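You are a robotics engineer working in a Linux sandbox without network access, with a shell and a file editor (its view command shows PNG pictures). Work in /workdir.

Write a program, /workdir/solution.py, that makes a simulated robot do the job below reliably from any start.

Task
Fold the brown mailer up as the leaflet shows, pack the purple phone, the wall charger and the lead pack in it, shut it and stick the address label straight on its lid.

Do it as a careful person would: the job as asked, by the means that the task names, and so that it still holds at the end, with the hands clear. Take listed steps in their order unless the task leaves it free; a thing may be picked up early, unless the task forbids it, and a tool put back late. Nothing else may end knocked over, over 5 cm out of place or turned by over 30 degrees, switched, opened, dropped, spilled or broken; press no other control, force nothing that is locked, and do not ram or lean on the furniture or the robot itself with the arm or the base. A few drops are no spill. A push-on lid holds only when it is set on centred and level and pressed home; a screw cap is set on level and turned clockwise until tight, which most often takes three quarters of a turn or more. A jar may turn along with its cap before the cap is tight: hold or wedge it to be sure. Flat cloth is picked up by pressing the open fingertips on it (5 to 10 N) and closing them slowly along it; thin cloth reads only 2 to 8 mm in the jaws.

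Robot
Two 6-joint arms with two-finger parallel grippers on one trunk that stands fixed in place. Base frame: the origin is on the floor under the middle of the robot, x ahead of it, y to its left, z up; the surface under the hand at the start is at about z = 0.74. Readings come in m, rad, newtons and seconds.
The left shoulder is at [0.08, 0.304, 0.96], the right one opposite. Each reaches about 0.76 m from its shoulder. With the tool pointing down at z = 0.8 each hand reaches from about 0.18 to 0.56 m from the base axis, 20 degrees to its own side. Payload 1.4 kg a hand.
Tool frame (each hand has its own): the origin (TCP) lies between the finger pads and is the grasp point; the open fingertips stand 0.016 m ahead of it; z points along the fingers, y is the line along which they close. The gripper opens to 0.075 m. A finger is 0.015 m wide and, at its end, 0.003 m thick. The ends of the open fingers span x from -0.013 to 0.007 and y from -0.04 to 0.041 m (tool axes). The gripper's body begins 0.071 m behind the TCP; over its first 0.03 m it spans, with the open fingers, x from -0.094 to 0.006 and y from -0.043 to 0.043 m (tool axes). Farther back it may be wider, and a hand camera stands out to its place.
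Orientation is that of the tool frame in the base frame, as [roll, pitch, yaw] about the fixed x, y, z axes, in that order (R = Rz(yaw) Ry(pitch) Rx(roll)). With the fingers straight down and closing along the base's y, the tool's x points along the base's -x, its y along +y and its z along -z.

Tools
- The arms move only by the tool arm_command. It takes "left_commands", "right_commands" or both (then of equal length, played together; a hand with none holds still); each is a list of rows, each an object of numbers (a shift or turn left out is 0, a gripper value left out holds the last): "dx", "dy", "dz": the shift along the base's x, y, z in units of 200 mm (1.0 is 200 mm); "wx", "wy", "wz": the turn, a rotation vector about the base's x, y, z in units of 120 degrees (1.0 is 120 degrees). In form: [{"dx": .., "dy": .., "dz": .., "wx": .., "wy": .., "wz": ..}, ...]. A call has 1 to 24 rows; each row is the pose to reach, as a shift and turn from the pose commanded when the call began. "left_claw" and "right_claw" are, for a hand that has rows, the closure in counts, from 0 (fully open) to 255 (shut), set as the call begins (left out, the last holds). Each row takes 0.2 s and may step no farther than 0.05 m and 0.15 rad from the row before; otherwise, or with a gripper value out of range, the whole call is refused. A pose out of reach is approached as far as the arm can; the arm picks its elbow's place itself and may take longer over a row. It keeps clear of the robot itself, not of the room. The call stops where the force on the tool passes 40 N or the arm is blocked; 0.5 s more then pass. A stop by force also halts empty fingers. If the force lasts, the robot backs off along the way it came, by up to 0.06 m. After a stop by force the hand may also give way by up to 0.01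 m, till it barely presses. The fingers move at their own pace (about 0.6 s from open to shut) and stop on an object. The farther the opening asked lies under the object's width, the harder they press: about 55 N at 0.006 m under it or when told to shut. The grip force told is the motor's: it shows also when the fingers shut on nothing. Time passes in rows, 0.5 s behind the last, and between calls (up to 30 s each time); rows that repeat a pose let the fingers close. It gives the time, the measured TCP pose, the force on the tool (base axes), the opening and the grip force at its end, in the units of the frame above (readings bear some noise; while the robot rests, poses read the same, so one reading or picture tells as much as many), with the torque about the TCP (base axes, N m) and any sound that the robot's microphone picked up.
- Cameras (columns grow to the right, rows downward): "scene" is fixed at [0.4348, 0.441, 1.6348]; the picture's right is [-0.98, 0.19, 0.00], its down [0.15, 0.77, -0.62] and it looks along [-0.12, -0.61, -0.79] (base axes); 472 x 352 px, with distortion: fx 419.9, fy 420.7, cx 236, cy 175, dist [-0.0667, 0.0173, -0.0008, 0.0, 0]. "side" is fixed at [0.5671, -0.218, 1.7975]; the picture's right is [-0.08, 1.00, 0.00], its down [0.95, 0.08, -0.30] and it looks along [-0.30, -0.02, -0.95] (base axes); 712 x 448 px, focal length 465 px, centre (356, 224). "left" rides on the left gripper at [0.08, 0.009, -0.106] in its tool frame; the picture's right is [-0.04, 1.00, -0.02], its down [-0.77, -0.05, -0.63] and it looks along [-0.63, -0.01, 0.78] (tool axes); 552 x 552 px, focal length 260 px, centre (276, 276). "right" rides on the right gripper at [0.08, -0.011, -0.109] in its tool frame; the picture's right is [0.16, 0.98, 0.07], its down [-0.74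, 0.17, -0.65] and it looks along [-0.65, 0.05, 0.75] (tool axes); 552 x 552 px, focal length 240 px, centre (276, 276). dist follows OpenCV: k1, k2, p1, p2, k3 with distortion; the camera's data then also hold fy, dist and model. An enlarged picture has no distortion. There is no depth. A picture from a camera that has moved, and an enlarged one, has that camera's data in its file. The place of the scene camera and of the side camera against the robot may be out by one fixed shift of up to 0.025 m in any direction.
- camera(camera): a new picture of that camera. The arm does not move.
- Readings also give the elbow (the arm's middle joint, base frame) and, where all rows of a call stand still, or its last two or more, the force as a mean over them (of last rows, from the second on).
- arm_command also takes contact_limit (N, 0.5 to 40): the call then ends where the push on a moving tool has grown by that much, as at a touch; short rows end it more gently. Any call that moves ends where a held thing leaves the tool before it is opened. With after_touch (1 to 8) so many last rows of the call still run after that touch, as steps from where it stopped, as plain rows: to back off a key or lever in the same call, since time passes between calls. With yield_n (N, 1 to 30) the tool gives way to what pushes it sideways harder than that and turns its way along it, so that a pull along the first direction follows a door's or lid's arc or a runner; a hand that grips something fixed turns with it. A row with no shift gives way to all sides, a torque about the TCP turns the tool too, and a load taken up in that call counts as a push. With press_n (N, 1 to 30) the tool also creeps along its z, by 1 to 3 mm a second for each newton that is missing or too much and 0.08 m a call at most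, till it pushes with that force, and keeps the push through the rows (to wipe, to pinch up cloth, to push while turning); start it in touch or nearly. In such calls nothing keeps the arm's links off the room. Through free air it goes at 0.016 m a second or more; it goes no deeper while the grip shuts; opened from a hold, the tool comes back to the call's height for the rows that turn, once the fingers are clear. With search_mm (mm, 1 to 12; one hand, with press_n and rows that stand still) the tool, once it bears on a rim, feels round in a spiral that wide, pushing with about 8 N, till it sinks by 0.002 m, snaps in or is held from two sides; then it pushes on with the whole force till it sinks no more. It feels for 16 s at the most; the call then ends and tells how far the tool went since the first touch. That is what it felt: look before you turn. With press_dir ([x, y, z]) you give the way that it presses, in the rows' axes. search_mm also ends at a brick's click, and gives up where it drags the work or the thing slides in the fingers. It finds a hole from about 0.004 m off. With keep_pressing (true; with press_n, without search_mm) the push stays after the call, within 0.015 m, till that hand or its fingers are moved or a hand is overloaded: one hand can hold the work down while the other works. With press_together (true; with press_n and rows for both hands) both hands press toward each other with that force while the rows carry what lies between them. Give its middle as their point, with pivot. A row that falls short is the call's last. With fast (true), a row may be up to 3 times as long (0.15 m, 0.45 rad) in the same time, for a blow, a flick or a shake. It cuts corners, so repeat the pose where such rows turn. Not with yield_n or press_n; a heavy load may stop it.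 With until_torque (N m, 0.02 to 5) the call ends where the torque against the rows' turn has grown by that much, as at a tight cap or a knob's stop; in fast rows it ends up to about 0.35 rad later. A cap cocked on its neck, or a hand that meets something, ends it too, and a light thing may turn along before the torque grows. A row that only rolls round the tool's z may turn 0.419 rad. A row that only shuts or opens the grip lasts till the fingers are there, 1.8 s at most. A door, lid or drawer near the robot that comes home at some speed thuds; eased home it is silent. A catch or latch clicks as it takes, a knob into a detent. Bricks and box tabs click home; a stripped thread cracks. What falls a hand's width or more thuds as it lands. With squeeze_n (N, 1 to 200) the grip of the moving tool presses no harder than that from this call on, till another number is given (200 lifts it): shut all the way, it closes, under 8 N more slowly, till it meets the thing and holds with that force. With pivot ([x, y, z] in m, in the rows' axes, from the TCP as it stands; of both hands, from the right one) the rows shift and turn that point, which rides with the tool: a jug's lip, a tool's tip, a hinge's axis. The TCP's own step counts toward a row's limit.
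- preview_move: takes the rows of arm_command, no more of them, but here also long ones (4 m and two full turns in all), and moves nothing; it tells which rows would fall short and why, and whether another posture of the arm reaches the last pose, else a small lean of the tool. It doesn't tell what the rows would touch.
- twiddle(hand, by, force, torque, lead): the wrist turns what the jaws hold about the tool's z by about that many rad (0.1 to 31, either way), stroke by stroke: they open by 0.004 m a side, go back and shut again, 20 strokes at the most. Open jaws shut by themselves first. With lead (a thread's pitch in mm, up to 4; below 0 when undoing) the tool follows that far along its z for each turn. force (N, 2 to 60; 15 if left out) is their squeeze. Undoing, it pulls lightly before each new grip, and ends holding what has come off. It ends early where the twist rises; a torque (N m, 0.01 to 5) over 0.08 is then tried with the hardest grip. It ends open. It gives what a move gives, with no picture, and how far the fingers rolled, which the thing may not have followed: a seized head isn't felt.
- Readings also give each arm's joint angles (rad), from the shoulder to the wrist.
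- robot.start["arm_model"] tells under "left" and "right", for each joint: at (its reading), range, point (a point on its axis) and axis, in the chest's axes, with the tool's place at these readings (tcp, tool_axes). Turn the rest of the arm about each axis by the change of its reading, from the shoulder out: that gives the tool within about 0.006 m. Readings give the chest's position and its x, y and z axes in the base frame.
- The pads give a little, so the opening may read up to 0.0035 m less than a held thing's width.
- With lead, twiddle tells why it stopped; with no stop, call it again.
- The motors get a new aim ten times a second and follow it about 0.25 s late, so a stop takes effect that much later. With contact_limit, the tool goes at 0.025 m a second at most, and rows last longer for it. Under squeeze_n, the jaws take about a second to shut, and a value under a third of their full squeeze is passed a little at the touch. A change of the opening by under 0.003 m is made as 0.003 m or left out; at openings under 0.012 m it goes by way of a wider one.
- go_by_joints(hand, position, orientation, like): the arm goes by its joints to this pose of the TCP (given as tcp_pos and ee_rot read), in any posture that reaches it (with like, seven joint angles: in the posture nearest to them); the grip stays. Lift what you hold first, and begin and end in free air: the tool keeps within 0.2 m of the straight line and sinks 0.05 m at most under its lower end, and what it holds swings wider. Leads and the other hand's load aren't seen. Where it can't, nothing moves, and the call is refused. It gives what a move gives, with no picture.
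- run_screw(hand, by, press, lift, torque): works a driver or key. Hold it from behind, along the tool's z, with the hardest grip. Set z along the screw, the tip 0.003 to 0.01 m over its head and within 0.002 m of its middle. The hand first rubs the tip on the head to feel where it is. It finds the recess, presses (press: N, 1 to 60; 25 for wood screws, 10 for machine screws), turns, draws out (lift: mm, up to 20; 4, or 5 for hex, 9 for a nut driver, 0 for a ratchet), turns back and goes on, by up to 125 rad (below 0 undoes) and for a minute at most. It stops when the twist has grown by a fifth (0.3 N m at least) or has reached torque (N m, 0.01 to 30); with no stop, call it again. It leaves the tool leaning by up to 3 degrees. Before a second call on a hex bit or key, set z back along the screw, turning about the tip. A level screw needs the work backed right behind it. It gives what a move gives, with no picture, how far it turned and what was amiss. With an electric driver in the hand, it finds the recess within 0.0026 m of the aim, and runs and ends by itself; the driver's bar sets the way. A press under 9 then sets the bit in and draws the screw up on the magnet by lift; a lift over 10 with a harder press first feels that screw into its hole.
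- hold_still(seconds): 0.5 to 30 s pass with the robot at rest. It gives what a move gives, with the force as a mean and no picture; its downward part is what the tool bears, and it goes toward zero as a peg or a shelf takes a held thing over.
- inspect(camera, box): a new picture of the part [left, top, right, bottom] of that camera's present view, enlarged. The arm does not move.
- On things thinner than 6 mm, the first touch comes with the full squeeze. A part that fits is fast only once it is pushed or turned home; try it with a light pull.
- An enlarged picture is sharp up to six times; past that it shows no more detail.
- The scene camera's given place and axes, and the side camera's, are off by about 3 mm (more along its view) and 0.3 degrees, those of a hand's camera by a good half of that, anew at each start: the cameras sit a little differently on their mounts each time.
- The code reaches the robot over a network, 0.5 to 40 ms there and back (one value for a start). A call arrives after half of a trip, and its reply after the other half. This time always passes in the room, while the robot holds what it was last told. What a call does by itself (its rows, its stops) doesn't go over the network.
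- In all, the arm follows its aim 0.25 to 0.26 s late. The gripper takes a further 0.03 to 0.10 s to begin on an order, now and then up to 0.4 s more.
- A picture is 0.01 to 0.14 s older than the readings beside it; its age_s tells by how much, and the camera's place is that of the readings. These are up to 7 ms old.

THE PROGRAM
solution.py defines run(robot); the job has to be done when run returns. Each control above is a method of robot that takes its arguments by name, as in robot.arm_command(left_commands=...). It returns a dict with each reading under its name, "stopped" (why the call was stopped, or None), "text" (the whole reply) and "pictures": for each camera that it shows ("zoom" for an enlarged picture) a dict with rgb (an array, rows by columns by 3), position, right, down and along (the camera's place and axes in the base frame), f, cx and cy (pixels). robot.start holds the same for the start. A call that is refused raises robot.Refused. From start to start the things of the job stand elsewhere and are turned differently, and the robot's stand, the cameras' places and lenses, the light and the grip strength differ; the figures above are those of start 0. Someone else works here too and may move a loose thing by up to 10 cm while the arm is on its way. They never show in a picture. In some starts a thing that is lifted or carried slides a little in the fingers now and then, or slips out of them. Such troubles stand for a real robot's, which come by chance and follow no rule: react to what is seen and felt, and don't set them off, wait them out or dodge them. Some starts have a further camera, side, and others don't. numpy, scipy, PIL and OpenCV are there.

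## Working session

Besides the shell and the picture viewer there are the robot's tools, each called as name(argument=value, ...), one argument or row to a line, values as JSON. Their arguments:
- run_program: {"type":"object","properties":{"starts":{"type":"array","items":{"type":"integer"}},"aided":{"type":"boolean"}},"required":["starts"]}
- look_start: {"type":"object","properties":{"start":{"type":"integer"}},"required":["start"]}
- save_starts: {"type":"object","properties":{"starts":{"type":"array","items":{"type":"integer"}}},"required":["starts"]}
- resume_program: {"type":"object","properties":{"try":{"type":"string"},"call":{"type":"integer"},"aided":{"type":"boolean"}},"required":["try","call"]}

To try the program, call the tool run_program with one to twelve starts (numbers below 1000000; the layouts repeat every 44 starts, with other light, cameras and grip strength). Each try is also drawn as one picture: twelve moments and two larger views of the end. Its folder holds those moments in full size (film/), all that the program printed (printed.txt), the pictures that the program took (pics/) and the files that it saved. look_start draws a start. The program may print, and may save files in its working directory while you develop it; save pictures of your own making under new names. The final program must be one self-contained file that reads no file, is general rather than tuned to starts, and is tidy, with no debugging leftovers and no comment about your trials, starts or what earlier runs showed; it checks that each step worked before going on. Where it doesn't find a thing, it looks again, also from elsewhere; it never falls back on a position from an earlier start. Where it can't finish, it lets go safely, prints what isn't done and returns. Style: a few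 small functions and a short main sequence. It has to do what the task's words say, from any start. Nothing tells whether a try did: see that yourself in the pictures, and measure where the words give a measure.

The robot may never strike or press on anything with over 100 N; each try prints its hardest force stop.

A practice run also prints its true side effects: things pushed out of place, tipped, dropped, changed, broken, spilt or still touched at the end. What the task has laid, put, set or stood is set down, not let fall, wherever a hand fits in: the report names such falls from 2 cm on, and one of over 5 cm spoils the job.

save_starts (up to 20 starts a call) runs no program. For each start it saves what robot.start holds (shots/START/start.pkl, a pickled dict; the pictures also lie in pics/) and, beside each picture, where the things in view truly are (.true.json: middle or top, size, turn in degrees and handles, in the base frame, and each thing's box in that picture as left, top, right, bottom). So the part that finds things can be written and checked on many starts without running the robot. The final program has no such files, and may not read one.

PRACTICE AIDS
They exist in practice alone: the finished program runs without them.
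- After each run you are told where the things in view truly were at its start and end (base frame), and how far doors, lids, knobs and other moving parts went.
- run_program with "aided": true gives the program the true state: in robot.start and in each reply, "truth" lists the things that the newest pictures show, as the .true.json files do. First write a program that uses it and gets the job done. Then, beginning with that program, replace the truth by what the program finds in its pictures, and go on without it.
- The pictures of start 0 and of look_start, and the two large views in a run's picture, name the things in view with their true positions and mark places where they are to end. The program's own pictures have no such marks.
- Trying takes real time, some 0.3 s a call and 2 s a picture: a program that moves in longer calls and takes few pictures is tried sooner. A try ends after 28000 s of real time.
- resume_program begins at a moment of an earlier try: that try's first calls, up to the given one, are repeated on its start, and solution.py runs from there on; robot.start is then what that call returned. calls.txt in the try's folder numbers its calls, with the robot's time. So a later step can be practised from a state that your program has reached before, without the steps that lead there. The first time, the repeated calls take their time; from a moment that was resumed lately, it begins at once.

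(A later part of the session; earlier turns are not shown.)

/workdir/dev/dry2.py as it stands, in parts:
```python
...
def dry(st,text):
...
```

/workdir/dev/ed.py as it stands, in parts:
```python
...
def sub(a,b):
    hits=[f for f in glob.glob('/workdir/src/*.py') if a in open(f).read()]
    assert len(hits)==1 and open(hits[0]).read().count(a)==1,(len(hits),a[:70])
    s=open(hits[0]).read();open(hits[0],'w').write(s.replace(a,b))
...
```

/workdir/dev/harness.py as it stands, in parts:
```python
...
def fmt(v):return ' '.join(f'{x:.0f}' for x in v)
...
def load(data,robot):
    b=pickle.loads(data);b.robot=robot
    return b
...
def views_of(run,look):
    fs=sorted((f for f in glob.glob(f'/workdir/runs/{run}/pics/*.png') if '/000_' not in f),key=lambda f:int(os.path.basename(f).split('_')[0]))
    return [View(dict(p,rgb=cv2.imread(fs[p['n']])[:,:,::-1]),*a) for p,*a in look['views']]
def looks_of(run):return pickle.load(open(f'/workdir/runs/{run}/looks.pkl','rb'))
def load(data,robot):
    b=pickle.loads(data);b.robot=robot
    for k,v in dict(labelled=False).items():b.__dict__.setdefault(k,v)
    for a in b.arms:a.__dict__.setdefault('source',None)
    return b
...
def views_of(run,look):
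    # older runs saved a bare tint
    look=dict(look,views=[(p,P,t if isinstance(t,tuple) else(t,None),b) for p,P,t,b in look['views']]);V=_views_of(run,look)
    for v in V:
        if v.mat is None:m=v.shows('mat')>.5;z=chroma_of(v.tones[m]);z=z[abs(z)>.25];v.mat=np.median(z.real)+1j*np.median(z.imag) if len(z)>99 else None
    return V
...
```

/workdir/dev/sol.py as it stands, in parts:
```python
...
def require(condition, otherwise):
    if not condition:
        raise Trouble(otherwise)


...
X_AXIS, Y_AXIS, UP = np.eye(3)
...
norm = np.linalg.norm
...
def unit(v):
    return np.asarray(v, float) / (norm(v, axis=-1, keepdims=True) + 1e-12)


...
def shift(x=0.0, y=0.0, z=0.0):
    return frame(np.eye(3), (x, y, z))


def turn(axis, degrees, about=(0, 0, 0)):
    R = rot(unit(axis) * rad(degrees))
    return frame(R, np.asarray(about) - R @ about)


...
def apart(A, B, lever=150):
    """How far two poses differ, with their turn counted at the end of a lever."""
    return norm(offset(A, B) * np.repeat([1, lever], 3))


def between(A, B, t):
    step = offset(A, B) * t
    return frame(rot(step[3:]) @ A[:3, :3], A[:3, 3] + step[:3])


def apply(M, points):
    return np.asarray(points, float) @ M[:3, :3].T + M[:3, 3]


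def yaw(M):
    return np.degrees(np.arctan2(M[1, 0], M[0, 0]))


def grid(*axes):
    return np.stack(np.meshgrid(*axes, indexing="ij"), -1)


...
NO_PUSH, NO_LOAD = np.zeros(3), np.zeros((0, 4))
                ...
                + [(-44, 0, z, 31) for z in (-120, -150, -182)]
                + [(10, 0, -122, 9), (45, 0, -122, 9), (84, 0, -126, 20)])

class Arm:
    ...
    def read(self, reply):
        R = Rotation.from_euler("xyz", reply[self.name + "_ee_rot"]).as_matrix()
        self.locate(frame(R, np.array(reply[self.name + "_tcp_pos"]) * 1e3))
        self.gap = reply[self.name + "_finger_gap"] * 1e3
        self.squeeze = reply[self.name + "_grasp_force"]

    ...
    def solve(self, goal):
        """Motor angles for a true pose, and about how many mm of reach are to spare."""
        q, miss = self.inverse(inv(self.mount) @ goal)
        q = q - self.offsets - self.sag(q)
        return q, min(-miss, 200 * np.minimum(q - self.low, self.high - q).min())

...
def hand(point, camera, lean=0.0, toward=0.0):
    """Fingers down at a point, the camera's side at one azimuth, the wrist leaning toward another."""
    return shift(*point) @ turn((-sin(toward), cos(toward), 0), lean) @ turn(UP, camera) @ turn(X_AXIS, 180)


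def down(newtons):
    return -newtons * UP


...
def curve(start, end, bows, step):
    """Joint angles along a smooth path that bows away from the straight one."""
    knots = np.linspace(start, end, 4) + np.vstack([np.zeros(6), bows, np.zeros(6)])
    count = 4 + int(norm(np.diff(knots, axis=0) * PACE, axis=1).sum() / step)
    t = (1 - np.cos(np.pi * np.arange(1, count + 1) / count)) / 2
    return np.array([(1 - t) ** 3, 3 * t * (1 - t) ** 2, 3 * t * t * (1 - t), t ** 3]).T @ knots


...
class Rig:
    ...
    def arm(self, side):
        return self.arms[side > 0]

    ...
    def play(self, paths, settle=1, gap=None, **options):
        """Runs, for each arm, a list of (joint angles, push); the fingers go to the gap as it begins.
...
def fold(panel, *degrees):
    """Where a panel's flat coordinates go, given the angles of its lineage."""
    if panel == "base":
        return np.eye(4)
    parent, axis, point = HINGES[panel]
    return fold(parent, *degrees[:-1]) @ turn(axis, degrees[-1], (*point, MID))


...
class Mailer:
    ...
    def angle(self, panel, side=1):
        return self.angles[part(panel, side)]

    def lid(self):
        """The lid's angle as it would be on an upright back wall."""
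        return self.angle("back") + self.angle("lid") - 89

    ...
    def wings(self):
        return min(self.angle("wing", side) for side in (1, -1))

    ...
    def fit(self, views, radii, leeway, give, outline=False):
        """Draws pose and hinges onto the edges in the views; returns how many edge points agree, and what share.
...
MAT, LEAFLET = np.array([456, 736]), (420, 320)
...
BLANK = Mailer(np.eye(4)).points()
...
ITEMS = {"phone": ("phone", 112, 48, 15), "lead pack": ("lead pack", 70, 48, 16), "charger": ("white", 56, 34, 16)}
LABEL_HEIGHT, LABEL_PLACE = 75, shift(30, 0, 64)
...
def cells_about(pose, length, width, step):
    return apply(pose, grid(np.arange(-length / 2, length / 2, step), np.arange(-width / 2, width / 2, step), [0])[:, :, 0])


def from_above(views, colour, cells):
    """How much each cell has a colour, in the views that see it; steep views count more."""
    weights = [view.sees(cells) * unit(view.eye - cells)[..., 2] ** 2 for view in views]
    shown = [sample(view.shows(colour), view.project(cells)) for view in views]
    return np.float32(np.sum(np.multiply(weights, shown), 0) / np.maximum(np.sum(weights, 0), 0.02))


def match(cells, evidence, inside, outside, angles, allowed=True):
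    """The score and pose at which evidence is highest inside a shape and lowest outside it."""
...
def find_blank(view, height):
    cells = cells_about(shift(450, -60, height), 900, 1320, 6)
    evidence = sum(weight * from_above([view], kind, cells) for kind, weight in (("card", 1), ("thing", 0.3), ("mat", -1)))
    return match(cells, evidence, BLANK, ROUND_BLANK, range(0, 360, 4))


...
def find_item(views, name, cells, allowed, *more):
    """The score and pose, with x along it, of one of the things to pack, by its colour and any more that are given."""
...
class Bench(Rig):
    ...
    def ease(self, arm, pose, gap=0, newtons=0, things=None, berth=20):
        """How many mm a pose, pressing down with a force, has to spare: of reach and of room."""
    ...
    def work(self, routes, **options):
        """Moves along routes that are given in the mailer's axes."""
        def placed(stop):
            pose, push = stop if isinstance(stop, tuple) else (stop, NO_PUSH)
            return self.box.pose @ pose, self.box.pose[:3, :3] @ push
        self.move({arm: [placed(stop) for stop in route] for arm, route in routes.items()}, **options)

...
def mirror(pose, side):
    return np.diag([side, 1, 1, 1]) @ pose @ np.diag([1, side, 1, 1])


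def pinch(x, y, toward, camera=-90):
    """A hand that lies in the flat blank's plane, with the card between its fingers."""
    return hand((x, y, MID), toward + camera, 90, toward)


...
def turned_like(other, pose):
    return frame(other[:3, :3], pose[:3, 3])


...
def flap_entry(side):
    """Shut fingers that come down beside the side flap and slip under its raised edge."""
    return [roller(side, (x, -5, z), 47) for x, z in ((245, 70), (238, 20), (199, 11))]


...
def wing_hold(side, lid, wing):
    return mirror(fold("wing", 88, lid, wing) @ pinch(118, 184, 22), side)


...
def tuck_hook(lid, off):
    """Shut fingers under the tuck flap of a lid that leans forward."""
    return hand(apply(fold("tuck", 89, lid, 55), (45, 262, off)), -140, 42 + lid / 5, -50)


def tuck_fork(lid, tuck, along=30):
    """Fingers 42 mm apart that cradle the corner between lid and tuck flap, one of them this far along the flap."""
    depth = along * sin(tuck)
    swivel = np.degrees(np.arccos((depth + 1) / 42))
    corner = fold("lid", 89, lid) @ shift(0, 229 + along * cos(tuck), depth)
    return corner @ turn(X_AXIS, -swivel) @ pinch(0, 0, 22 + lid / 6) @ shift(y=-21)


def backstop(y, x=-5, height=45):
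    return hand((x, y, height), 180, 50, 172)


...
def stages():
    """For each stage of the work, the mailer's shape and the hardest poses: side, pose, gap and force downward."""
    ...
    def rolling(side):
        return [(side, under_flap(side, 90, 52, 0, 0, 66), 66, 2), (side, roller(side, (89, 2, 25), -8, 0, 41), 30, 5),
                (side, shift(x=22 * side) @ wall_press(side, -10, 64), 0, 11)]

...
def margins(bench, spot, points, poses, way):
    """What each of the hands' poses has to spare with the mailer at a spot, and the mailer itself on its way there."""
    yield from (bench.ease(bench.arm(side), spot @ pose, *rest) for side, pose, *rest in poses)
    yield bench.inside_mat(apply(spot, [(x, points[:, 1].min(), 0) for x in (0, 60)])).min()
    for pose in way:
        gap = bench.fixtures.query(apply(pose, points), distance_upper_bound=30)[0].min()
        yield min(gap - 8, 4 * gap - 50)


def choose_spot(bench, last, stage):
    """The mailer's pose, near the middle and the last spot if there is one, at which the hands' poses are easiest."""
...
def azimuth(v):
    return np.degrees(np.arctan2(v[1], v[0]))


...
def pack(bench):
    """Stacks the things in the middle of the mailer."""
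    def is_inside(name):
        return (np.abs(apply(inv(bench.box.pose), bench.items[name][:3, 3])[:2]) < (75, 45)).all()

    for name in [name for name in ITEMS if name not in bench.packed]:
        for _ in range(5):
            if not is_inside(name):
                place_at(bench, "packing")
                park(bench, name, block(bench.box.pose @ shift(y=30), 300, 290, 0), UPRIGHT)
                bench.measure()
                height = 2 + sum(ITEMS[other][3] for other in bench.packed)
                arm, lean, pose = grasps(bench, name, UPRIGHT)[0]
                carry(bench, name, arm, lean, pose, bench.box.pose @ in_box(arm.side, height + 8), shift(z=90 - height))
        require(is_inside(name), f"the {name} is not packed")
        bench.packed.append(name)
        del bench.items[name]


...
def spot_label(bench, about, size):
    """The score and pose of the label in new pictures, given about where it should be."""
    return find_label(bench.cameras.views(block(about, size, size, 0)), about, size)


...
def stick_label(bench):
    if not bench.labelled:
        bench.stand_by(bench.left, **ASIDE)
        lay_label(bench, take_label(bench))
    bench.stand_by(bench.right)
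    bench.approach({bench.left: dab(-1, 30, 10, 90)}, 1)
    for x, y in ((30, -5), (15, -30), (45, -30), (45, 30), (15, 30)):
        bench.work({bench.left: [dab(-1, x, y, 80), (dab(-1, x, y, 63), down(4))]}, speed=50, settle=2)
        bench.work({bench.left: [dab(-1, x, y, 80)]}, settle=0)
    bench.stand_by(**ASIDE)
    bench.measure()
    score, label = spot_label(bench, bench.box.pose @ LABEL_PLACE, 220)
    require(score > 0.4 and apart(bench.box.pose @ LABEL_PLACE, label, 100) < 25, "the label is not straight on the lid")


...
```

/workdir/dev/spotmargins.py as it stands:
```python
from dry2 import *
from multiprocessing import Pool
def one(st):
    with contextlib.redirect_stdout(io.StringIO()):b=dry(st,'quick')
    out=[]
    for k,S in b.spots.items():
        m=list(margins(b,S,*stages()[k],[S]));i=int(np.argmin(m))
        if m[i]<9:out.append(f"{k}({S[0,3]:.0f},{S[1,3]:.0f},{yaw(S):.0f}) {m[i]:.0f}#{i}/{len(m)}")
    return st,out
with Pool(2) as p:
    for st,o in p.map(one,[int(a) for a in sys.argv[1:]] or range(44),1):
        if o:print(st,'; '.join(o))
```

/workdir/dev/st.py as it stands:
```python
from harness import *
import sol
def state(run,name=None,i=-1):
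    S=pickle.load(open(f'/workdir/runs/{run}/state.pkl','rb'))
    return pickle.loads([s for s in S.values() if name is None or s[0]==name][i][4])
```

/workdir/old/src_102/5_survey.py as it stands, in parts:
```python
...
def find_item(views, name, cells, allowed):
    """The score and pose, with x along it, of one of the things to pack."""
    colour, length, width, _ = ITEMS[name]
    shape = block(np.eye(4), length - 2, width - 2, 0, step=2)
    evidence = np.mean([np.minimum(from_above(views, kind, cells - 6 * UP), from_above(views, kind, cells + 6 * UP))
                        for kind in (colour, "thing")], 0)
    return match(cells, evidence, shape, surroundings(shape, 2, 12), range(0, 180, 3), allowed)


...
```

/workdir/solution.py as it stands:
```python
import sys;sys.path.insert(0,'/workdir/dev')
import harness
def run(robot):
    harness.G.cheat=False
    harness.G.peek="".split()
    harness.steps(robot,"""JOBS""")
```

```bash
cd /workdir && ./py - <<'E'
from ed import *
sub('''shift(x=22 * side) @ wall_press''','''shift(18 * side, -20) @ wall_press''')
sub('''    yield from (bench.ease(bench.arm(side), spot @ pose, *rest) for side, pose, *rest in poses)
''','''    for side, pose, *rest in poses:
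        spare = bench.ease(bench.arm(side), spot @ pose, *rest)
        yield min(spare, 3 * spare - 12)
''')
E
./build; mkdir -p /tmp/oldspots; cp /tmp/spots*.pkl /tmp/oldspots/; timeout 560 ./py dev/spotmargins.py; ./py - <<'E'
from st import *
for s in range(44):
    A,B=(pickle.load(open(f'{d}/spots{s}.pkl','rb')) for d in('/tmp/oldspots','/tmp'))
    o=[f"{k} {fmt([*A[k][:2,3],yaw(A[k])])}>{fmt([*B[k][:2,3],yaw(B[k])])}" for k in A if apart(A[k],B[k])>35]
    if o:print(s,o)
E
```

```text
5 front lift(310,-40,-65) 7#4/5
18 front lift(310,-60,-65) 7#4/5
21 front lift(320,120,-65) 6#4/5
30 right flap(360,180,-95) -0#1/10
31 front lift(320,120,-65) 7#1/5
10 ['right flap 360 200 -85>390 180 -65']
```

```bash
cd /workdir && cat > /tmp/a.py <<'E'
from dry2 import *
from st import state
with contextlib.redirect_stdout(io.StringIO()):b0=dry(30,'quick')
st=stages()['right flap']
for b in b0,state('129_start646','trouble',0),state('127_start514','trouble',0),state('124_start470','plan_spots',0):
    S=choose_spot(b,b.spots['right ears'],st);print(fmt([*b.spots['right ears'][:2,3]]),'>',fmt([*S[:2,3],yaw(S)]))
    for S in S,shift(330,240,b.table)@turn(UP,-70),shift(380,220,b.table)@turn(UP,-60):print('  ',fmt(np.minimum(list(margins(b,S,*st,[S])),99)))
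E
./py /tmp/a.py
```

```text
Traceback (most recent call last):
  File "/tmp/a.py", line 6, in <module>
    S=choose_spot(b,b.spots['right ears'],st);print(fmt([*b.spots['right ears'][:2,3]]),'>',fmt([*S[:2,3],yaw(S)]))
                                                    ^^^
NameError: name 'fmt' is not defined
```

```bash
cd /workdir && sed -i 's/from st import state/from st import state,fmt/' /tmp/a.py && ./py /tmp/a.py
```

```text
410 160 > 360 180 -95
   1 -0 7 21 18 15 36 14 99 99
   31 -23 32 73 31 28 3 -3 99 99
   22 -1 18 99 62 66 -28 -5 99 99
400 160 > 330 240 -70
   32 5 38 74 29 24 2 9 99 99
   32 5 38 74 29 24 2 9 99 99
   23 12 26 99 62 67 -28 10 99 99
400 160 > 330 240 -70
   34 8 41 70 27 24 8 8 99 99
   34 8 41 70 27 24 8 8 99 99
   25 14 28 99 65 69 -17 8 99 99
400 160 > 330 240 -70
   33 6 40 71 28 25 7 8 99 99
   33 6 40 71 28 25 7 8 99 99
   24 12 27 99 63 68 -22 9 99 99
```

```bash
cd /workdir && ./py - <<'E'
from ed import *
sub('(84, 0, -126, 20)','(86, 0, -134, 22)')
E
./build; touch src/8_planning.py; timeout 560 ./py dev/spotmargins.py; cat > dev/spotdiff.py <<'E'
from st import *
for s in range(44):
    A,B=(pickle.load(open(f'{d}/spots{s}.pkl','rb')) for d in('/tmp/oldspots','/tmp'))
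    o=[f"{k} {fmt([*A[k][:2,3],yaw(A[k])])}>{fmt([*B[k][:2,3],yaw(B[k])])}" for k in A if apart(A[k],B[k])>45]
    if o:print(s,o)
E
./py dev/spotdiff.py | cut -c1-200
```

```text
5 front lift(310,-40,-65) 7#4/5
18 front lift(310,-60,-65) 7#4/5
21 front lift(320,120,-65) 6#4/5
30 left roll(430,200,-90) 9#5/10; right flap(410,140,-105) -10#2/10
31 front lift(320,120,-65) 7#1/5
8 ['right flap 370 80 -95>380 140 -95']
10 ['right flap 360 200 -85>390 180 -65']
15 ['left roll 370 80 -80>350 40 -110', 'right flap 400 120 -100>390 120 -70']
25 ['left roll 390 100 -85>350 60 -110']
30 ['right flap 360 180 -95>410 140 -105']
```

```bash
cd /workdir && for d in runs/12[79]_*; do awk '/LOOK/{match($0,/\[[^]]*\]/);a=substr($0,RSTART,RLENGTH)} /lift_side_5 /{if(match($0,/\[[^]]*\]/)) printf "%s>%s  ", a, substr($0,RSTART,RLENGTH)}' $d/log.txt | cut -c1-100; done | head -20
```

```text
[382 1 -85]>[382 -4 -85 t8]  [382 3 -84 t2]>[380 5 -84 t7]  
[382 79 -85]>[382 73 -86 t8]  [337 197 -81 t2]>[334 200 -81 t7]  
[368 -2 -85]>[369 -7 -86 t8]  [381 18 -85]>[383 20 -85 t7]  
[360 -3 -100]>[358 -5 -101 t8]  [421 120 -105 t4]>[424 125 -103 t6]  
[385 0 -85]>[384 -6 -86 t9]  [382 0 -85 t2]>[384 4 -85 t7]  
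[382 140 -85]>[379 136 -85 t8]  [360 163 -94 t2]>[361 170 -92 t5]  [358 163 -94 t2]>[360 169 -92 t5]
[381 -1 -85]>[380 -5 -85 t8]  [379 2 -84]>[383 2 -84 t8]  
[385 -1 -84]>[385 -8 -85 t8]  [371 -1 -90]>[371 2 -89 t7]  
[373 20 -86]>[371 16 -86 t9]  [412 114 -81]>[414 122 -80 t7]  
[377 -2 -91]>[378 -8 -92 t8]  [373 40 -91 t2]>[372 44 -91 t7]  
[384 -2 -85]>[383 -6 -86 t8]  [369 22 -90]>[372 22 -90 t8]  
[385 -2 -86]>[384 -8 -86 t7]  [380 62 -95 t3]>[381 65 -95 t7]  
[387 -1 -85]>[385 -3 -85 t8]  [372 1 -90 t2]>[374 3 -90 t7]  
[383 -20 -85]>[383 -24 -85 t8]  [379 1 -91]>[383 5 -90 t7]  
[366 21 -84]>[368 16 -84 t7]  [375 121 -94 t2]>[376 122 -93 t7]  
[384 -0 -85]>[383 -5 -86 t9]  [401 21 -100]>[408 22 -100 t7]  
[361 121 -89]>[358 115 -90 t7]  [361 163 -95]>[364 171 -92 t4]  [361 161 -94 t2]>[363 169 -92 t5]  [
[391 -1 -84]>[390 -6 -85 t8]  [376 -40 -94 t3]>[372 -37 -94 t8]  
[371 -20 -90]>[372 -26 -91 t7]  [382 21 -90]>[384 23 -89 t7]  
```

```bash
cd /workdir && ./py - <<'E'
from ed import *
sub('((245, 70), (238, 20), (199, 11))','((240, 70), (230, 20), (199, 11))')
E
./build; touch src/8_planning.py; ./py /tmp/a.py | grep '>'; timeout 500 ./py dev/spotmargins.py;./py dev/spotdiff.py | cut -c1-200
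```

```text
410 160 > 330 240 -75
400 160 > 360 220 -65
400 160 > 370 220 -65
400 160 > 330 240 -75
5 front lift(310,-40,-65) 7#4/5
18 front lift(310,-60,-65) 7#4/5
21 front lift(320,120,-65) 6#4/5
30 left roll(430,200,-90) 9#5/10; right flap(330,240,-75) 2#6/10
31 front lift(320,120,-65) 7#1/5
8 ['right flap 370 80 -95>380 140 -95']
15 ['left roll 370 80 -80>350 40 -110']
25 ['left roll 390 100 -85>350 60 -110']
30 ['right flap 360 180 -95>330 240 -75']
```

```bash
cd /workdir && sed -n '1,/the label$/p' src/92_lid.py
```

```text
# ---------------------------------------------------------------- the lid

def both(bench, pose, *stops):
    """The same route, mirrored, for both hands."""
    return {arm: [pose(arm.side, *stop) for stop in stops] for arm in bench.arms}


def close_gently(bench, *arms):
    """Shuts fingers on a flap bit by bit, so that the packed things are not shaken."""
    for gap in (30, 20, 13, 6):
        bench.grip(gap, *arms, settle=0)
    bench.grip_card(*arms)


def twist_wings(bench):
    """Pinches both wings, takes the mailer to its last spot by them, and folds them half way."""
    box = bench.box
    ends = {arm: wing_hold(arm.side, box.lid(), max(box.angle("wing", arm.side), 22)) for arm in bench.arms}
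    holds = {arm: turned_like(ends[arm], wing_hold(arm.side, box.lid(), box.angle("wing", arm.side))) for arm in bench.arms}
    bench.approach({arm: pose @ back(50) for arm, pose in holds.items()}, 55)
    bench.work({arm: [holds[arm], ends[arm]] for arm in bench.arms}, speed=50)
    close_gently(bench, *bench.arms)
    box.pose = bench.spots["lid"]
    bench.work(both(bench, wing_hold, (-20, 22), (-20, 45), (-20, 65), (-20, 89)), settle=12)
    bench.work(both(bench, wing_hold, (-18, 70), (-18, 50)))
    bench.release(*bench.arms, retreat=40)
    bench.measure(lid=-18, wing=47)
    require(box.wings() >= 38, "the lid's wings are not creased")


def squeeze_wing(bench, side):
    """Pushes a wing inward and squeezes it nearly onto the lid, so that it springs back square."""
    def step(gap, force, *stops, settle=0):
        bench.work({arm: [(wing_fork(side, *stop, gap), -side * force * X_AXIS) for stop in stops]},
                   speed=45, settle=settle, gap=gap)

    arm = bench.arm(side)
    hold(bench, -side, "lid")
    bench.approach({arm: wing_fork(side, -17, 165, 60, -55, 56)}, 56)
    step(56, 0, (-17, 145, 22, -76), settle=2)
    step(56, 1.3, (-17, 120, 22, -76), (-15, 100, 30, -76), (-14, 82, 37, -70), (-14, 80, 37, -35), (-12, 78, 37, -8), settle=2)
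    for gap, force, *stop in ((44, 1.4, 70, 36, -7), (36, 1.4, 62, 32, -6), (27, 1, 56, 25, -5), (19, 0, 53, 19, -5)):
        step(gap, force, (-12, *stop))
    step(13, 0, (-12, 52, 14, -5), settle=12)
    step(45, 0, (-12, 60, 32, -5), settle=2)
    step(75, 0, (-12, 68, 68, -5), (-12, 125, 68, -10), settle=2)
    bench.measure(side, wing=87)


def fold_wings(bench):
    box = bench.box
    if box.is_tucked() or box.angle("tuck") > 40 and box.wings() >= 78:
        return
    if box.wings() < 38:
        place_at(bench, "packing")
        twist_wings(bench)
    for side in (-1, -1, 1, 1):
        if box.angle("wing", side) < 86:
            squeeze_wing(bench, side)
    require(box.wings() >= 83, "the lid's wings do not stay folded")


def fold_tuck(bench):
    """Creases the tuck flap, and by it brings the lid forward."""
    arm, box = bench.right, bench.box
    if box.is_tucked() or box.angle("lid") > 0 and box.angle("tuck") > 47:
        return
    place_at(bench, "lid")
    bent = tuck_hold(box.lid(), max(box.angle("tuck"), 8 - box.lid()))
    flap = turned_like(bent, tuck_hold(box.lid(), box.angle("tuck")))
    bench.approach({bench.left: backstop(85, -150, 75), arm: flap @ back(50)}, 55)
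    bench.work({arm: [flap, bent]}, speed=50)
    close_gently(bench, arm)
    bench.work({arm: [(tuck_hold(-24, 65), down(3)), (tuck_hold(-30, 105), down(3))]}, settle=10)
    bench.work({arm: [(tuck_hold(*stop), down(3)) for stop in ((-15, 80), (5, 58), (25, 50))]}, settle=10)
    bench.work({arm: [tuck_hold(10, 55)]})
    bench.release(arm, retreat=45)
    bench.measure(lid=10, tuck=55)
    require(box.angle("lid") > 0 and box.angle("tuck") > 40, "the tuck flap is not folded")


def push_lid_back(bench, angle):
    arm, start = bench.right, bench.box.lid()
    rest = (start + angle) / 2
    bench.approach({arm: shift(40, -45, 20) @ tuck_hook(start, 30)}, 1)
    bench.work({arm: [tuck_hook(start, 30)] + [tuck_hook(lid, 6) for lid in np.linspace(start, angle, 5)]}, speed=50, settle=10)
    bench.work({arm: [tuck_hook(rest, 10), shift(40, -45, 20) @ tuck_hook(rest + 10, 20)]})
    bench.measure(lid=(rest, start), tuck=50)


def reopen_lid(bench):
    """Bends back a lid that did not go in: only while it resists do its flaps give to the fingers."""
    box = bench.box
    if not box.is_tucked() and box.angle("tuck") > 30 and box.lid() > (28 if box.wings() >= 78 else 5):
        bench.stand_by(bench.left)
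        push_lid_back(bench, -5)
        hold(bench, -1, "lid")
        push_lid_back(bench, -40)
        bench.release(bench.left)


def tuck_in(bench):
    """Steers the tuck flap in behind the front wall while the left hand backs the mailer."""
    if bench.box.is_tucked():
        return
    place_at(bench, "lid")
    left, right = bench.arms
    start = bench.box.lid() + 4
    corner = tuck_fork(start, 64)
    bench.go(left, bench.box.pose @ backstop(85, -130, 75), 1)
    bench.approach({right: corner @ back(35)}, 42)
    bench.work({right: [corner, (tuck_fork(max(start, 25), 70), down(1.5)), (tuck_fork(42, 80), down(1.5))]}, speed=40)
    bench.measure(lid=42, tuck=75)
    bench.work({left: [backstop(80), backstop(63)]})
    for lid, tuck, force, weight in ((48, 100, 1, 0), (54, 116, 1.5, 0), (69, 114, 1.5, 1.5)):
        bench.work({left: [(backstop(61), -force * Y_AXIS)], right: [(tuck_fork(lid, tuck), force * Y_AXIS + down(weight))]},
                   speed=30, settle=2)
    lowered = tuck_fork(81, 102, 9)
    bench.work({left: [backstop(63)], right: [(tuck_fork(75, 107, 20), down(2)), (lowered, down(2.5))]}, speed=30, settle=8)
    bench.work({left: [backstop(80), backstop(85, -90, 75)]}, settle=0)
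    bench.work({right: [shift(0, -9, z) @ lowered for z in (10, 75)]}, gap=64)
    bench.measure(lid=(80, 45), tuck=(95, 62))
    require(bench.box.is_tucked(), "the tuck flap did not go in")


def press_lid(bench):
    box, arm = bench.box, bench.right
    for force in (3, 5, 7):
        bench.approach({arm: dab(1, 0, -35, 135)}, 1)
        bench.work({arm: [dab(1, 0, -40, 85), (dab(1, 0, -40, 63), down(force))]}, speed=40, settle=3)
        bench.work({arm: [dab(1, 0, -40, 135)]})
        bench.measure(lid=(90, 55), tuck=(90, 55))
        require(box.is_tucked(), "the lid sprang open")
        if box.lid() >= 86:
            return
    require(box.lid() >= 84, "the lid is not shut")


# ---------------------------------------------------------------- the label
```

```bash
cd /workdir && ./py - <<'E'
from ed import *
sub('''for name in [name for name in ITEMS if name not in bench.packed]:''','''for name in ("phone", "charger", "lead pack")[len(bench.packed):]:''')
E
./build; awk 'length>120{print FILENAME":"FNR": "$0}' src/*.py; python3 -m pyflakes dev/sol.py 2>&1 | head; ./py - <<'E'
import ast,re
s=open('/workdir/dev/sol.py').read();t=ast.parse(s)
names=[n.name for n in ast.walk(t) if isinstance(n,(ast.FunctionDef,ast.ClassDef))]+[x.id for n in t.body if isinstance(n,ast.Assign) for g in n.targets for x in ast.walk(g) if isinstance(x,ast.Name)]
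print([n for n in names if len(re.findall(r'\b'+n+r'\b',s))<2])
print(sorted([(n.end_lineno-n.lineno+1,n.name) for n in ast.walk(t) if isinstance(n,ast.FunctionDef)])[-6:])
E
grep -n '#' dev/sol.py | grep -v -- '-----' | cut -c1-150; grep -n -A3 '^ITEMS' dev/sol.py
```

```text
src/2_arms.py:185:     ends = [arm.solve(shift(*35 * unit(np.array(way))) @ arm.goal)[0] for way in product((-1, 0, 1), repeat=3) if any(way)]
src/2_arms.py:251:             jolted = stops < 3 and any(f"({arm.name} hand): the force" in problem and arm.push.any() for arm in self.arms)
src/2_arms.py:323:         self.play({arm: [(q, NO_PUSH) for q in (*lead[1:], *curve(start, end, best, 0.17))]}, 2, None if cramped else gap)
src/3_cameras.py:48:             return np.clip(np.minimum((0.2 - np.abs(chroma)) * 12, (blue + (0.05 if kind == "white" else 0.7)) * 6), 0, 1)
src/4_mailer.py:200:         """Follows the mailer from guesses at its hinges, or else seeks it nearby; returns the share of edges that agree."""
src/5_survey.py:32:     return apply(pose, grid(np.arange(-length / 2, length / 2, step), np.arange(-width / 2, width / 2, step), [0])[:, :, 0])
src/5_survey.py:62:     evidence = sum(weight * from_above([view], kind, cells) for kind, weight in (("card", 1), ("thing", 0.3), ("mat", -1)))
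src/5_survey.py:85:         return np.mean([np.minimum(from_above(views, kind, points - 6 * UP), from_above(views, kind, points + 6 * UP)) ** power
src/6_bench.py:68:             return [max(ends + [arm.goal], key=lambda end: min(self.ease(arm, end, gap), 5) - 8 * (apart(end, arm.goal) < 1))]
src/7_poses.py:58:         stops = [(angle, off, 20, 0, 28) for angle, off in ((0, 20), (30, 8), (60, 6), (85, 5), (110, 4), (130, 4), (148, 3))]
src/7_poses.py:96:     return mirror(fold("lid", 88, lid) @ shift(x, 192, out) @ turn(Y_AXIS, swivel) @ pinch(0, 0, 22) @ shift(y=-gap / 2), side)
src/90_things.py:197:     return hand(point, azimuth(way) + 90 * arm.side, np.interp(norm(way[:2]), (380, 630, 690, 740), (0, 50, 50, 60)), azimuth(way))
src/91_walls.py:90:         poses = [shift(z=z) @ between(bench.box.pose, bench.spots[spot], t) for t, z in ((0, 45), (0, 0), (0.5, 0), (1, 0))]
src/92_lid.py:19:     holds = {arm: turned_like(ends[arm], wing_hold(arm.side, box.lid(), box.angle("wing", arm.side))) for arm in bench.arms}
src/92_lid.py:41:     step(56, 1.3, (-17, 120, 22, -76), (-15, 100, 30, -76), (-14, 82, 37, -70), (-14, 80, 37, -35), (-12, 78, 37, -8), settle=2)
src/92_lid.py:86:     bench.work({arm: [tuck_hook(start, 30)] + [tuck_hook(lid, 6) for lid in np.linspace(start, angle, 5)]}, speed=50, settle=10)
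src/92_lid.py:116:         bench.work({left: [(backstop(61), -force * Y_AXIS)], right: [(tuck_fork(lid, tuck), force * Y_AXIS + down(weight))]},
src/92_lid.py:119:     bench.work({left: [backstop(63)], right: [(tuck_fork(75, 107, 20), down(2)), (lowered, down(2.5))]}, speed=30, settle=8)
src/92_lid.py:226:     require(score > 0.4 and apart(bench.box.pose @ LABEL_PLACE, label, 100) < 25, "the label is not straight on the lid")
python3.13: No module named pyflakes
['run']
[(26, 'carry'), (26, 'play'), (28, 'take_label'), (30, 'slide_along'), (32, 'fit'), (48, 'stages')]
126:# Ends of a call after which the move can go on: card that slips on a finger, or a pose that is all but reached.
128:# The hand as balls: x, y, z, radius.
441:# Colours as log(red / green) + i log(blue / green): hue, its tolerance and the least saturation.
578:# Its own axes: x to the right, y toward the lid, z up from the table. The flat blank's right
579:# half is described (side 1); the left half (side -1) is its mirror image.
803:# Colour, length, width and height of the things to pack, in the order in which they are stacked.
806:# How far an arm's joint offsets, its mount (shift, tilt) and its camera's seat may be from what is read.
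1841:# The fingers' gap, place, lean and force downward, step by step.
2194:    twist = turn(UP, way[0] / 18)  # a label held by its corner turns as it is flattened
804:ITEMS = {"phone": ("phone", 112, 48, 15), "lead pack": ("lead pack", 70, 48, 16), "charger": ("white", 56, 34, 16)}
805-LABEL_HEIGHT, LABEL_PLACE = 75, shift(30, 0, 64)
806-# How far an arm's joint offsets, its mount (shift, tilt) and its camera's seat may be from what is read.
807-ARM_ERRORS = np.r_[0.02, 0.008, 0.008, [0.03] * 3, [7] * 3, 0.006, 0.008, [2.5] * 3, [0.002] * 3]
```

```bash
cd /workdir && sed -n 44,50p src/3_cameras.py; sed -n 80,88p src/5_survey.py; sed -n 60,64p src/5_survey.py
```

```text
        (_, green, blue), chroma = np.moveaxis(self.tones, -1, 0), chroma_of(self.tones)
        if kind == "thing":
            return np.clip(1 - self.card - self.shows("mat"), 0, 1)
        if kind in ("white", "pale"):
            return np.clip(np.minimum((0.2 - np.abs(chroma)) * 12, (blue + (0.05 if kind == "white" else 0.7)) * 6), 0, 1)
        if kind == "dark":
            return np.clip(np.minimum((0.3 - np.abs(chroma - 0.15j)) * 12, (-0.2 - green) * 6), 0, 1)


def find_item(views, name, cells, allowed, *more):
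    """The score and pose, with x along it, of one of the things to pack, by its colour and any more that are given."""
    def evidence(points, power):
        return np.mean([np.minimum(from_above(views, kind, points - 6 * UP), from_above(views, kind, points + 6 * UP)) ** power
                        for kind in (colour, *more)], 0)

    colour, length, width, _ = ITEMS[name]
def find_blank(view, height):
    cells = cells_about(shift(450, -60, height), 900, 1320, 6)
    evidence = sum(weight * from_above([view], kind, cells) for kind, weight in (("card", 1), ("thing", 0.3), ("mat", -1)))
    return match(cells, evidence, BLANK, ROUND_BLANK, range(0, 360, 4))
```

```bash
cd /workdir && ./py - <<'E'
from ed import *
sub('of the things to pack, in the order in which they are stacked.','of the things to pack.')
sub('''    ends = [arm.solve(shift(*35 * unit(np.array(way))) @ arm.goal)[0] for way in product((-1, 0, 1), repeat=3) if any(way)]''',
'''    ends = [arm.solve(shift(*35 * unit(way)) @ arm.goal)[0] for way in product((-1, 0, 1), repeat=3) if any(way)]''')
sub('''            jolted = stops < 3 and any(f"({arm.name} hand): the force" in problem and arm.push.any() for arm in self.arms)''',
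'''            jolted = stops < 3 and any(f"{arm.name} hand): the force" in problem for arm in self.arms if arm.push.any())''')
sub('''        self.play({arm: [(q, NO_PUSH) for q in (*lead[1:], *curve(start, end, best, 0.17))]}, 2, None if cramped else gap)''',
'''        path = (*lead[1:], *curve(start, end, best, 0.17))
        self.play({arm: [(q, NO_PUSH) for q in path]}, 2, None if cramped else gap)''')
sub('''            return np.clip(np.minimum((0.2 - np.abs(chroma)) * 12, (blue + (0.05 if kind == "white" else 0.7)) * 6), 0, 1)''',
'''            light = blue + (0.05 if kind == "white" else 0.7)
            return np.clip(np.minimum((0.2 - np.abs(chroma)) * 12, light * 6), 0, 1)''')
sub('''Follows the mailer from guesses at its hinges, or else seeks it nearby; returns the share of edges that agree.''','''Follows the mailer from guesses at its hinges, or seeks it nearby; returns the share of edges that fit.''')
sub('''    return apply(pose, grid(np.arange(-length / 2, length / 2, step), np.arange(-width / 2, width / 2, step), [0])[:, :, 0])''',
'''    return apply(pose, grid(*(np.arange(-size / 2, size / 2, step) for size in (length, width)), [0])[:, :, 0])''')
sub('''    evidence = sum(weight * from_above([view], kind, cells) for kind, weight in (("card", 1), ("thing", 0.3), ("mat", -1)))
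    return match(cells, evidence, BLANK''','''    card, thing, mat = (from_above([view], kind, cells) for kind in ("card", "thing", "mat"))
    return match(cells, card + 0.3 * thing - mat, BLANK''')
sub('''        return np.mean([np.minimum(from_above(views, kind, points - 6 * UP), from_above(views, kind, points + 6 * UP)) ** power''',
'''        return np.mean([np.minimum(*(from_above(views, kind, points + z * UP) for z in (-6, 6))) ** power''')
sub('''            return [max(ends + [arm.goal], key=lambda end: min(self.ease(arm, end, gap), 5) - 8 * (apart(end, arm.goal) < 1))]''',
'''            end = max(ends, key=lambda end: min(self.ease(arm, end, gap), 5))
            return [end if self.ease(arm, end, gap) >= min(self.ease(arm, arm.goal, gap), 5) - 8 else arm.goal]''')
sub('''        stops = [(angle, off, 20, 0, 28) for angle, off in ((0, 20), (30, 8), (60, 6), (85, 5), (110, 4), (130, 4), (148, 3))]''',
'''        stops = [(*stop, 20, 0, 28) for stop in ((0, 20), (30, 8), (60, 6), (85, 5), (110, 4), (130, 4), (148, 3))]''')
sub('''    return mirror(fold("lid", 88, lid) @ shift(x, 192, out) @ turn(Y_AXIS, swivel) @ pinch(0, 0, 22) @ shift(y=-gap / 2), side)''',
'''    finger = fold("lid", 88, lid) @ shift(x, 192, out) @ turn(Y_AXIS, swivel)
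    return mirror(finger @ pinch(0, 0, 22) @ shift(y=-gap / 2), side)''')
sub('''    return hand(point, azimuth(way) + 90 * arm.side, np.interp(norm(way[:2]), (380, 630, 690, 740), (0, 50, 50, 60)), azimuth(way))''',
'''    lean = np.interp(norm(way[:2]), (380, 630, 690, 740), (0, 50, 50, 60))
    return hand(point, azimuth(way) + 90 * arm.side, lean, azimuth(way))''')
sub('''        poses = [shift(z=z) @ between(bench.box.pose, bench.spots[spot], t) for t, z in ((0, 45), (0, 0), (0.5, 0), (1, 0))]''',
'''        poses = [shift(z=45) @ bench.box.pose] + [between(bench.box.pose, bench.spots[spot], t) for t in (0, 0.5, 1)]''')
sub('''    ends = {arm: wing_hold(arm.side, box.lid(), max(box.angle("wing", arm.side), 22)) for arm in bench.arms}
    holds = {arm: turned_like(ends[arm], wing_hold(arm.side, box.lid(), box.angle("wing", arm.side))) for arm in bench.arms}''',
'''    wings = {arm: box.angle("wing", arm.side) for arm in bench.arms}
    ends = {arm: wing_hold(arm.side, box.lid(), max(wing, 22)) for arm, wing in wings.items()}
    holds = {arm: turned_like(ends[arm], wing_hold(arm.side, box.lid(), wing)) for arm, wing in wings.items()}''')
sub('''(-14, 80, 37, -35), (-12, 78, 37, -8), settle=2)''','''(-14, 80, 37, -35),
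         (-12, 78, 37, -8), settle=2)''')
sub('''    bench.work({arm: [tuck_hook(start, 30)] + [tuck_hook(lid, 6) for lid in np.linspace(start, angle, 5)]}, speed=50, settle=10)''',
'''    arc = [tuck_hook(lid, 6) for lid in np.linspace(start, angle, 5)]
    bench.work({arm: [tuck_hook(start, 30), *arc]}, speed=50, settle=10)''')
sub('''        bench.work({left: [(backstop(61), -force * Y_AXIS)], right: [(tuck_fork(lid, tuck), force * Y_AXIS + down(weight))]},
                   speed=30, settle=2)''','''        bench.work({left: [(backstop(61), -force * Y_AXIS)],
                    right: [(tuck_fork(lid, tuck), force * Y_AXIS + down(weight))]}, speed=30, settle=2)''')
sub('''    bench.work({left: [backstop(63)], right: [(tuck_fork(75, 107, 20), down(2)), (lowered, down(2.5))]}, speed=30, settle=8)''',
'''    bench.work({left: [backstop(63)],
                right: [(tuck_fork(75, 107, 20), down(2)), (lowered, down(2.5))]}, speed=30, settle=8)''')
sub('''    score, label = spot_label(bench, bench.box.pose @ LABEL_PLACE, 220)
    require(score > 0.4 and apart(bench.box.pose @ LABEL_PLACE, label, 100) < 25,''','''    place = bench.box.pose @ LABEL_PLACE
    score, label = spot_label(bench, place, 220)
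    require(score > 0.4 and apart(place, label, 100) < 25,''')
E
./build; awk 'length>120{print FILENAME":"FNR": "$0}' src/*.py; timeout 500 ./py dev/dry2.py "quick;raise_front_wall;raise_back_wall;fold_left_side;fold_right_side;pack;fold_wings;fold_tuck;tuck_in;press_lid;stick_label" 30 13 12 21 2 40 8 15 25 10 3 7 | cut -c1-150; cp dev/sol.py solution.py; cp -r src old/src_130; ./py - <<'E'
from st import *
b=state('129_start2025','plan_spots');L=looks_of('129_start2025');V=views_of('129_start2025',L[0])
print([round(find_blank(v,740)[0],2) for v in V]);V=views_of('129_start2025',[l for l in L if l['kind']=='item'][0])
print([round(find_item(V,n,cells_about(b.mat@shift(z=8),*MAT,3),True,'thing')[0],2) for n in ITEMS])
E
```

```text
13 LLsRLRRL HANDS fold_ear7 8 
30 LsLLLLL FIXr fold_ear7 -3; ITEMl raise_back13 2; ITEMl raise_back10 2; HANDS fold_ear7 5 
12 RRLssLRRRR HANDS fold_ear7 8; BEAMr carry15 14 
21 LRRsRRRRR HANDS fold_ear7 6 
2 RRrLsssRRRR HANDS fold_ear7 8 
40 LrLsRRRrrL HANDS fold_ear7 8 
8 LsLLLL HANDS fold_ear7 5 
15 LLsLLRL HANDS fold_ear7 6 
25 LssLLLLLLR HANDS fold_ear7 6 
10 sLLLL ITEMl raise_back10 -3; ITEMl raise_back13 -3; ITEMl steer5 -2; ITEMl raise_back9 -1 
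3 RRLsRRRR  
7 LLrrRsRRRL HANDS fold_ear7 8 
[1.38, 1.27, 1.07]
[0.55, 0.68, 0.72]
```

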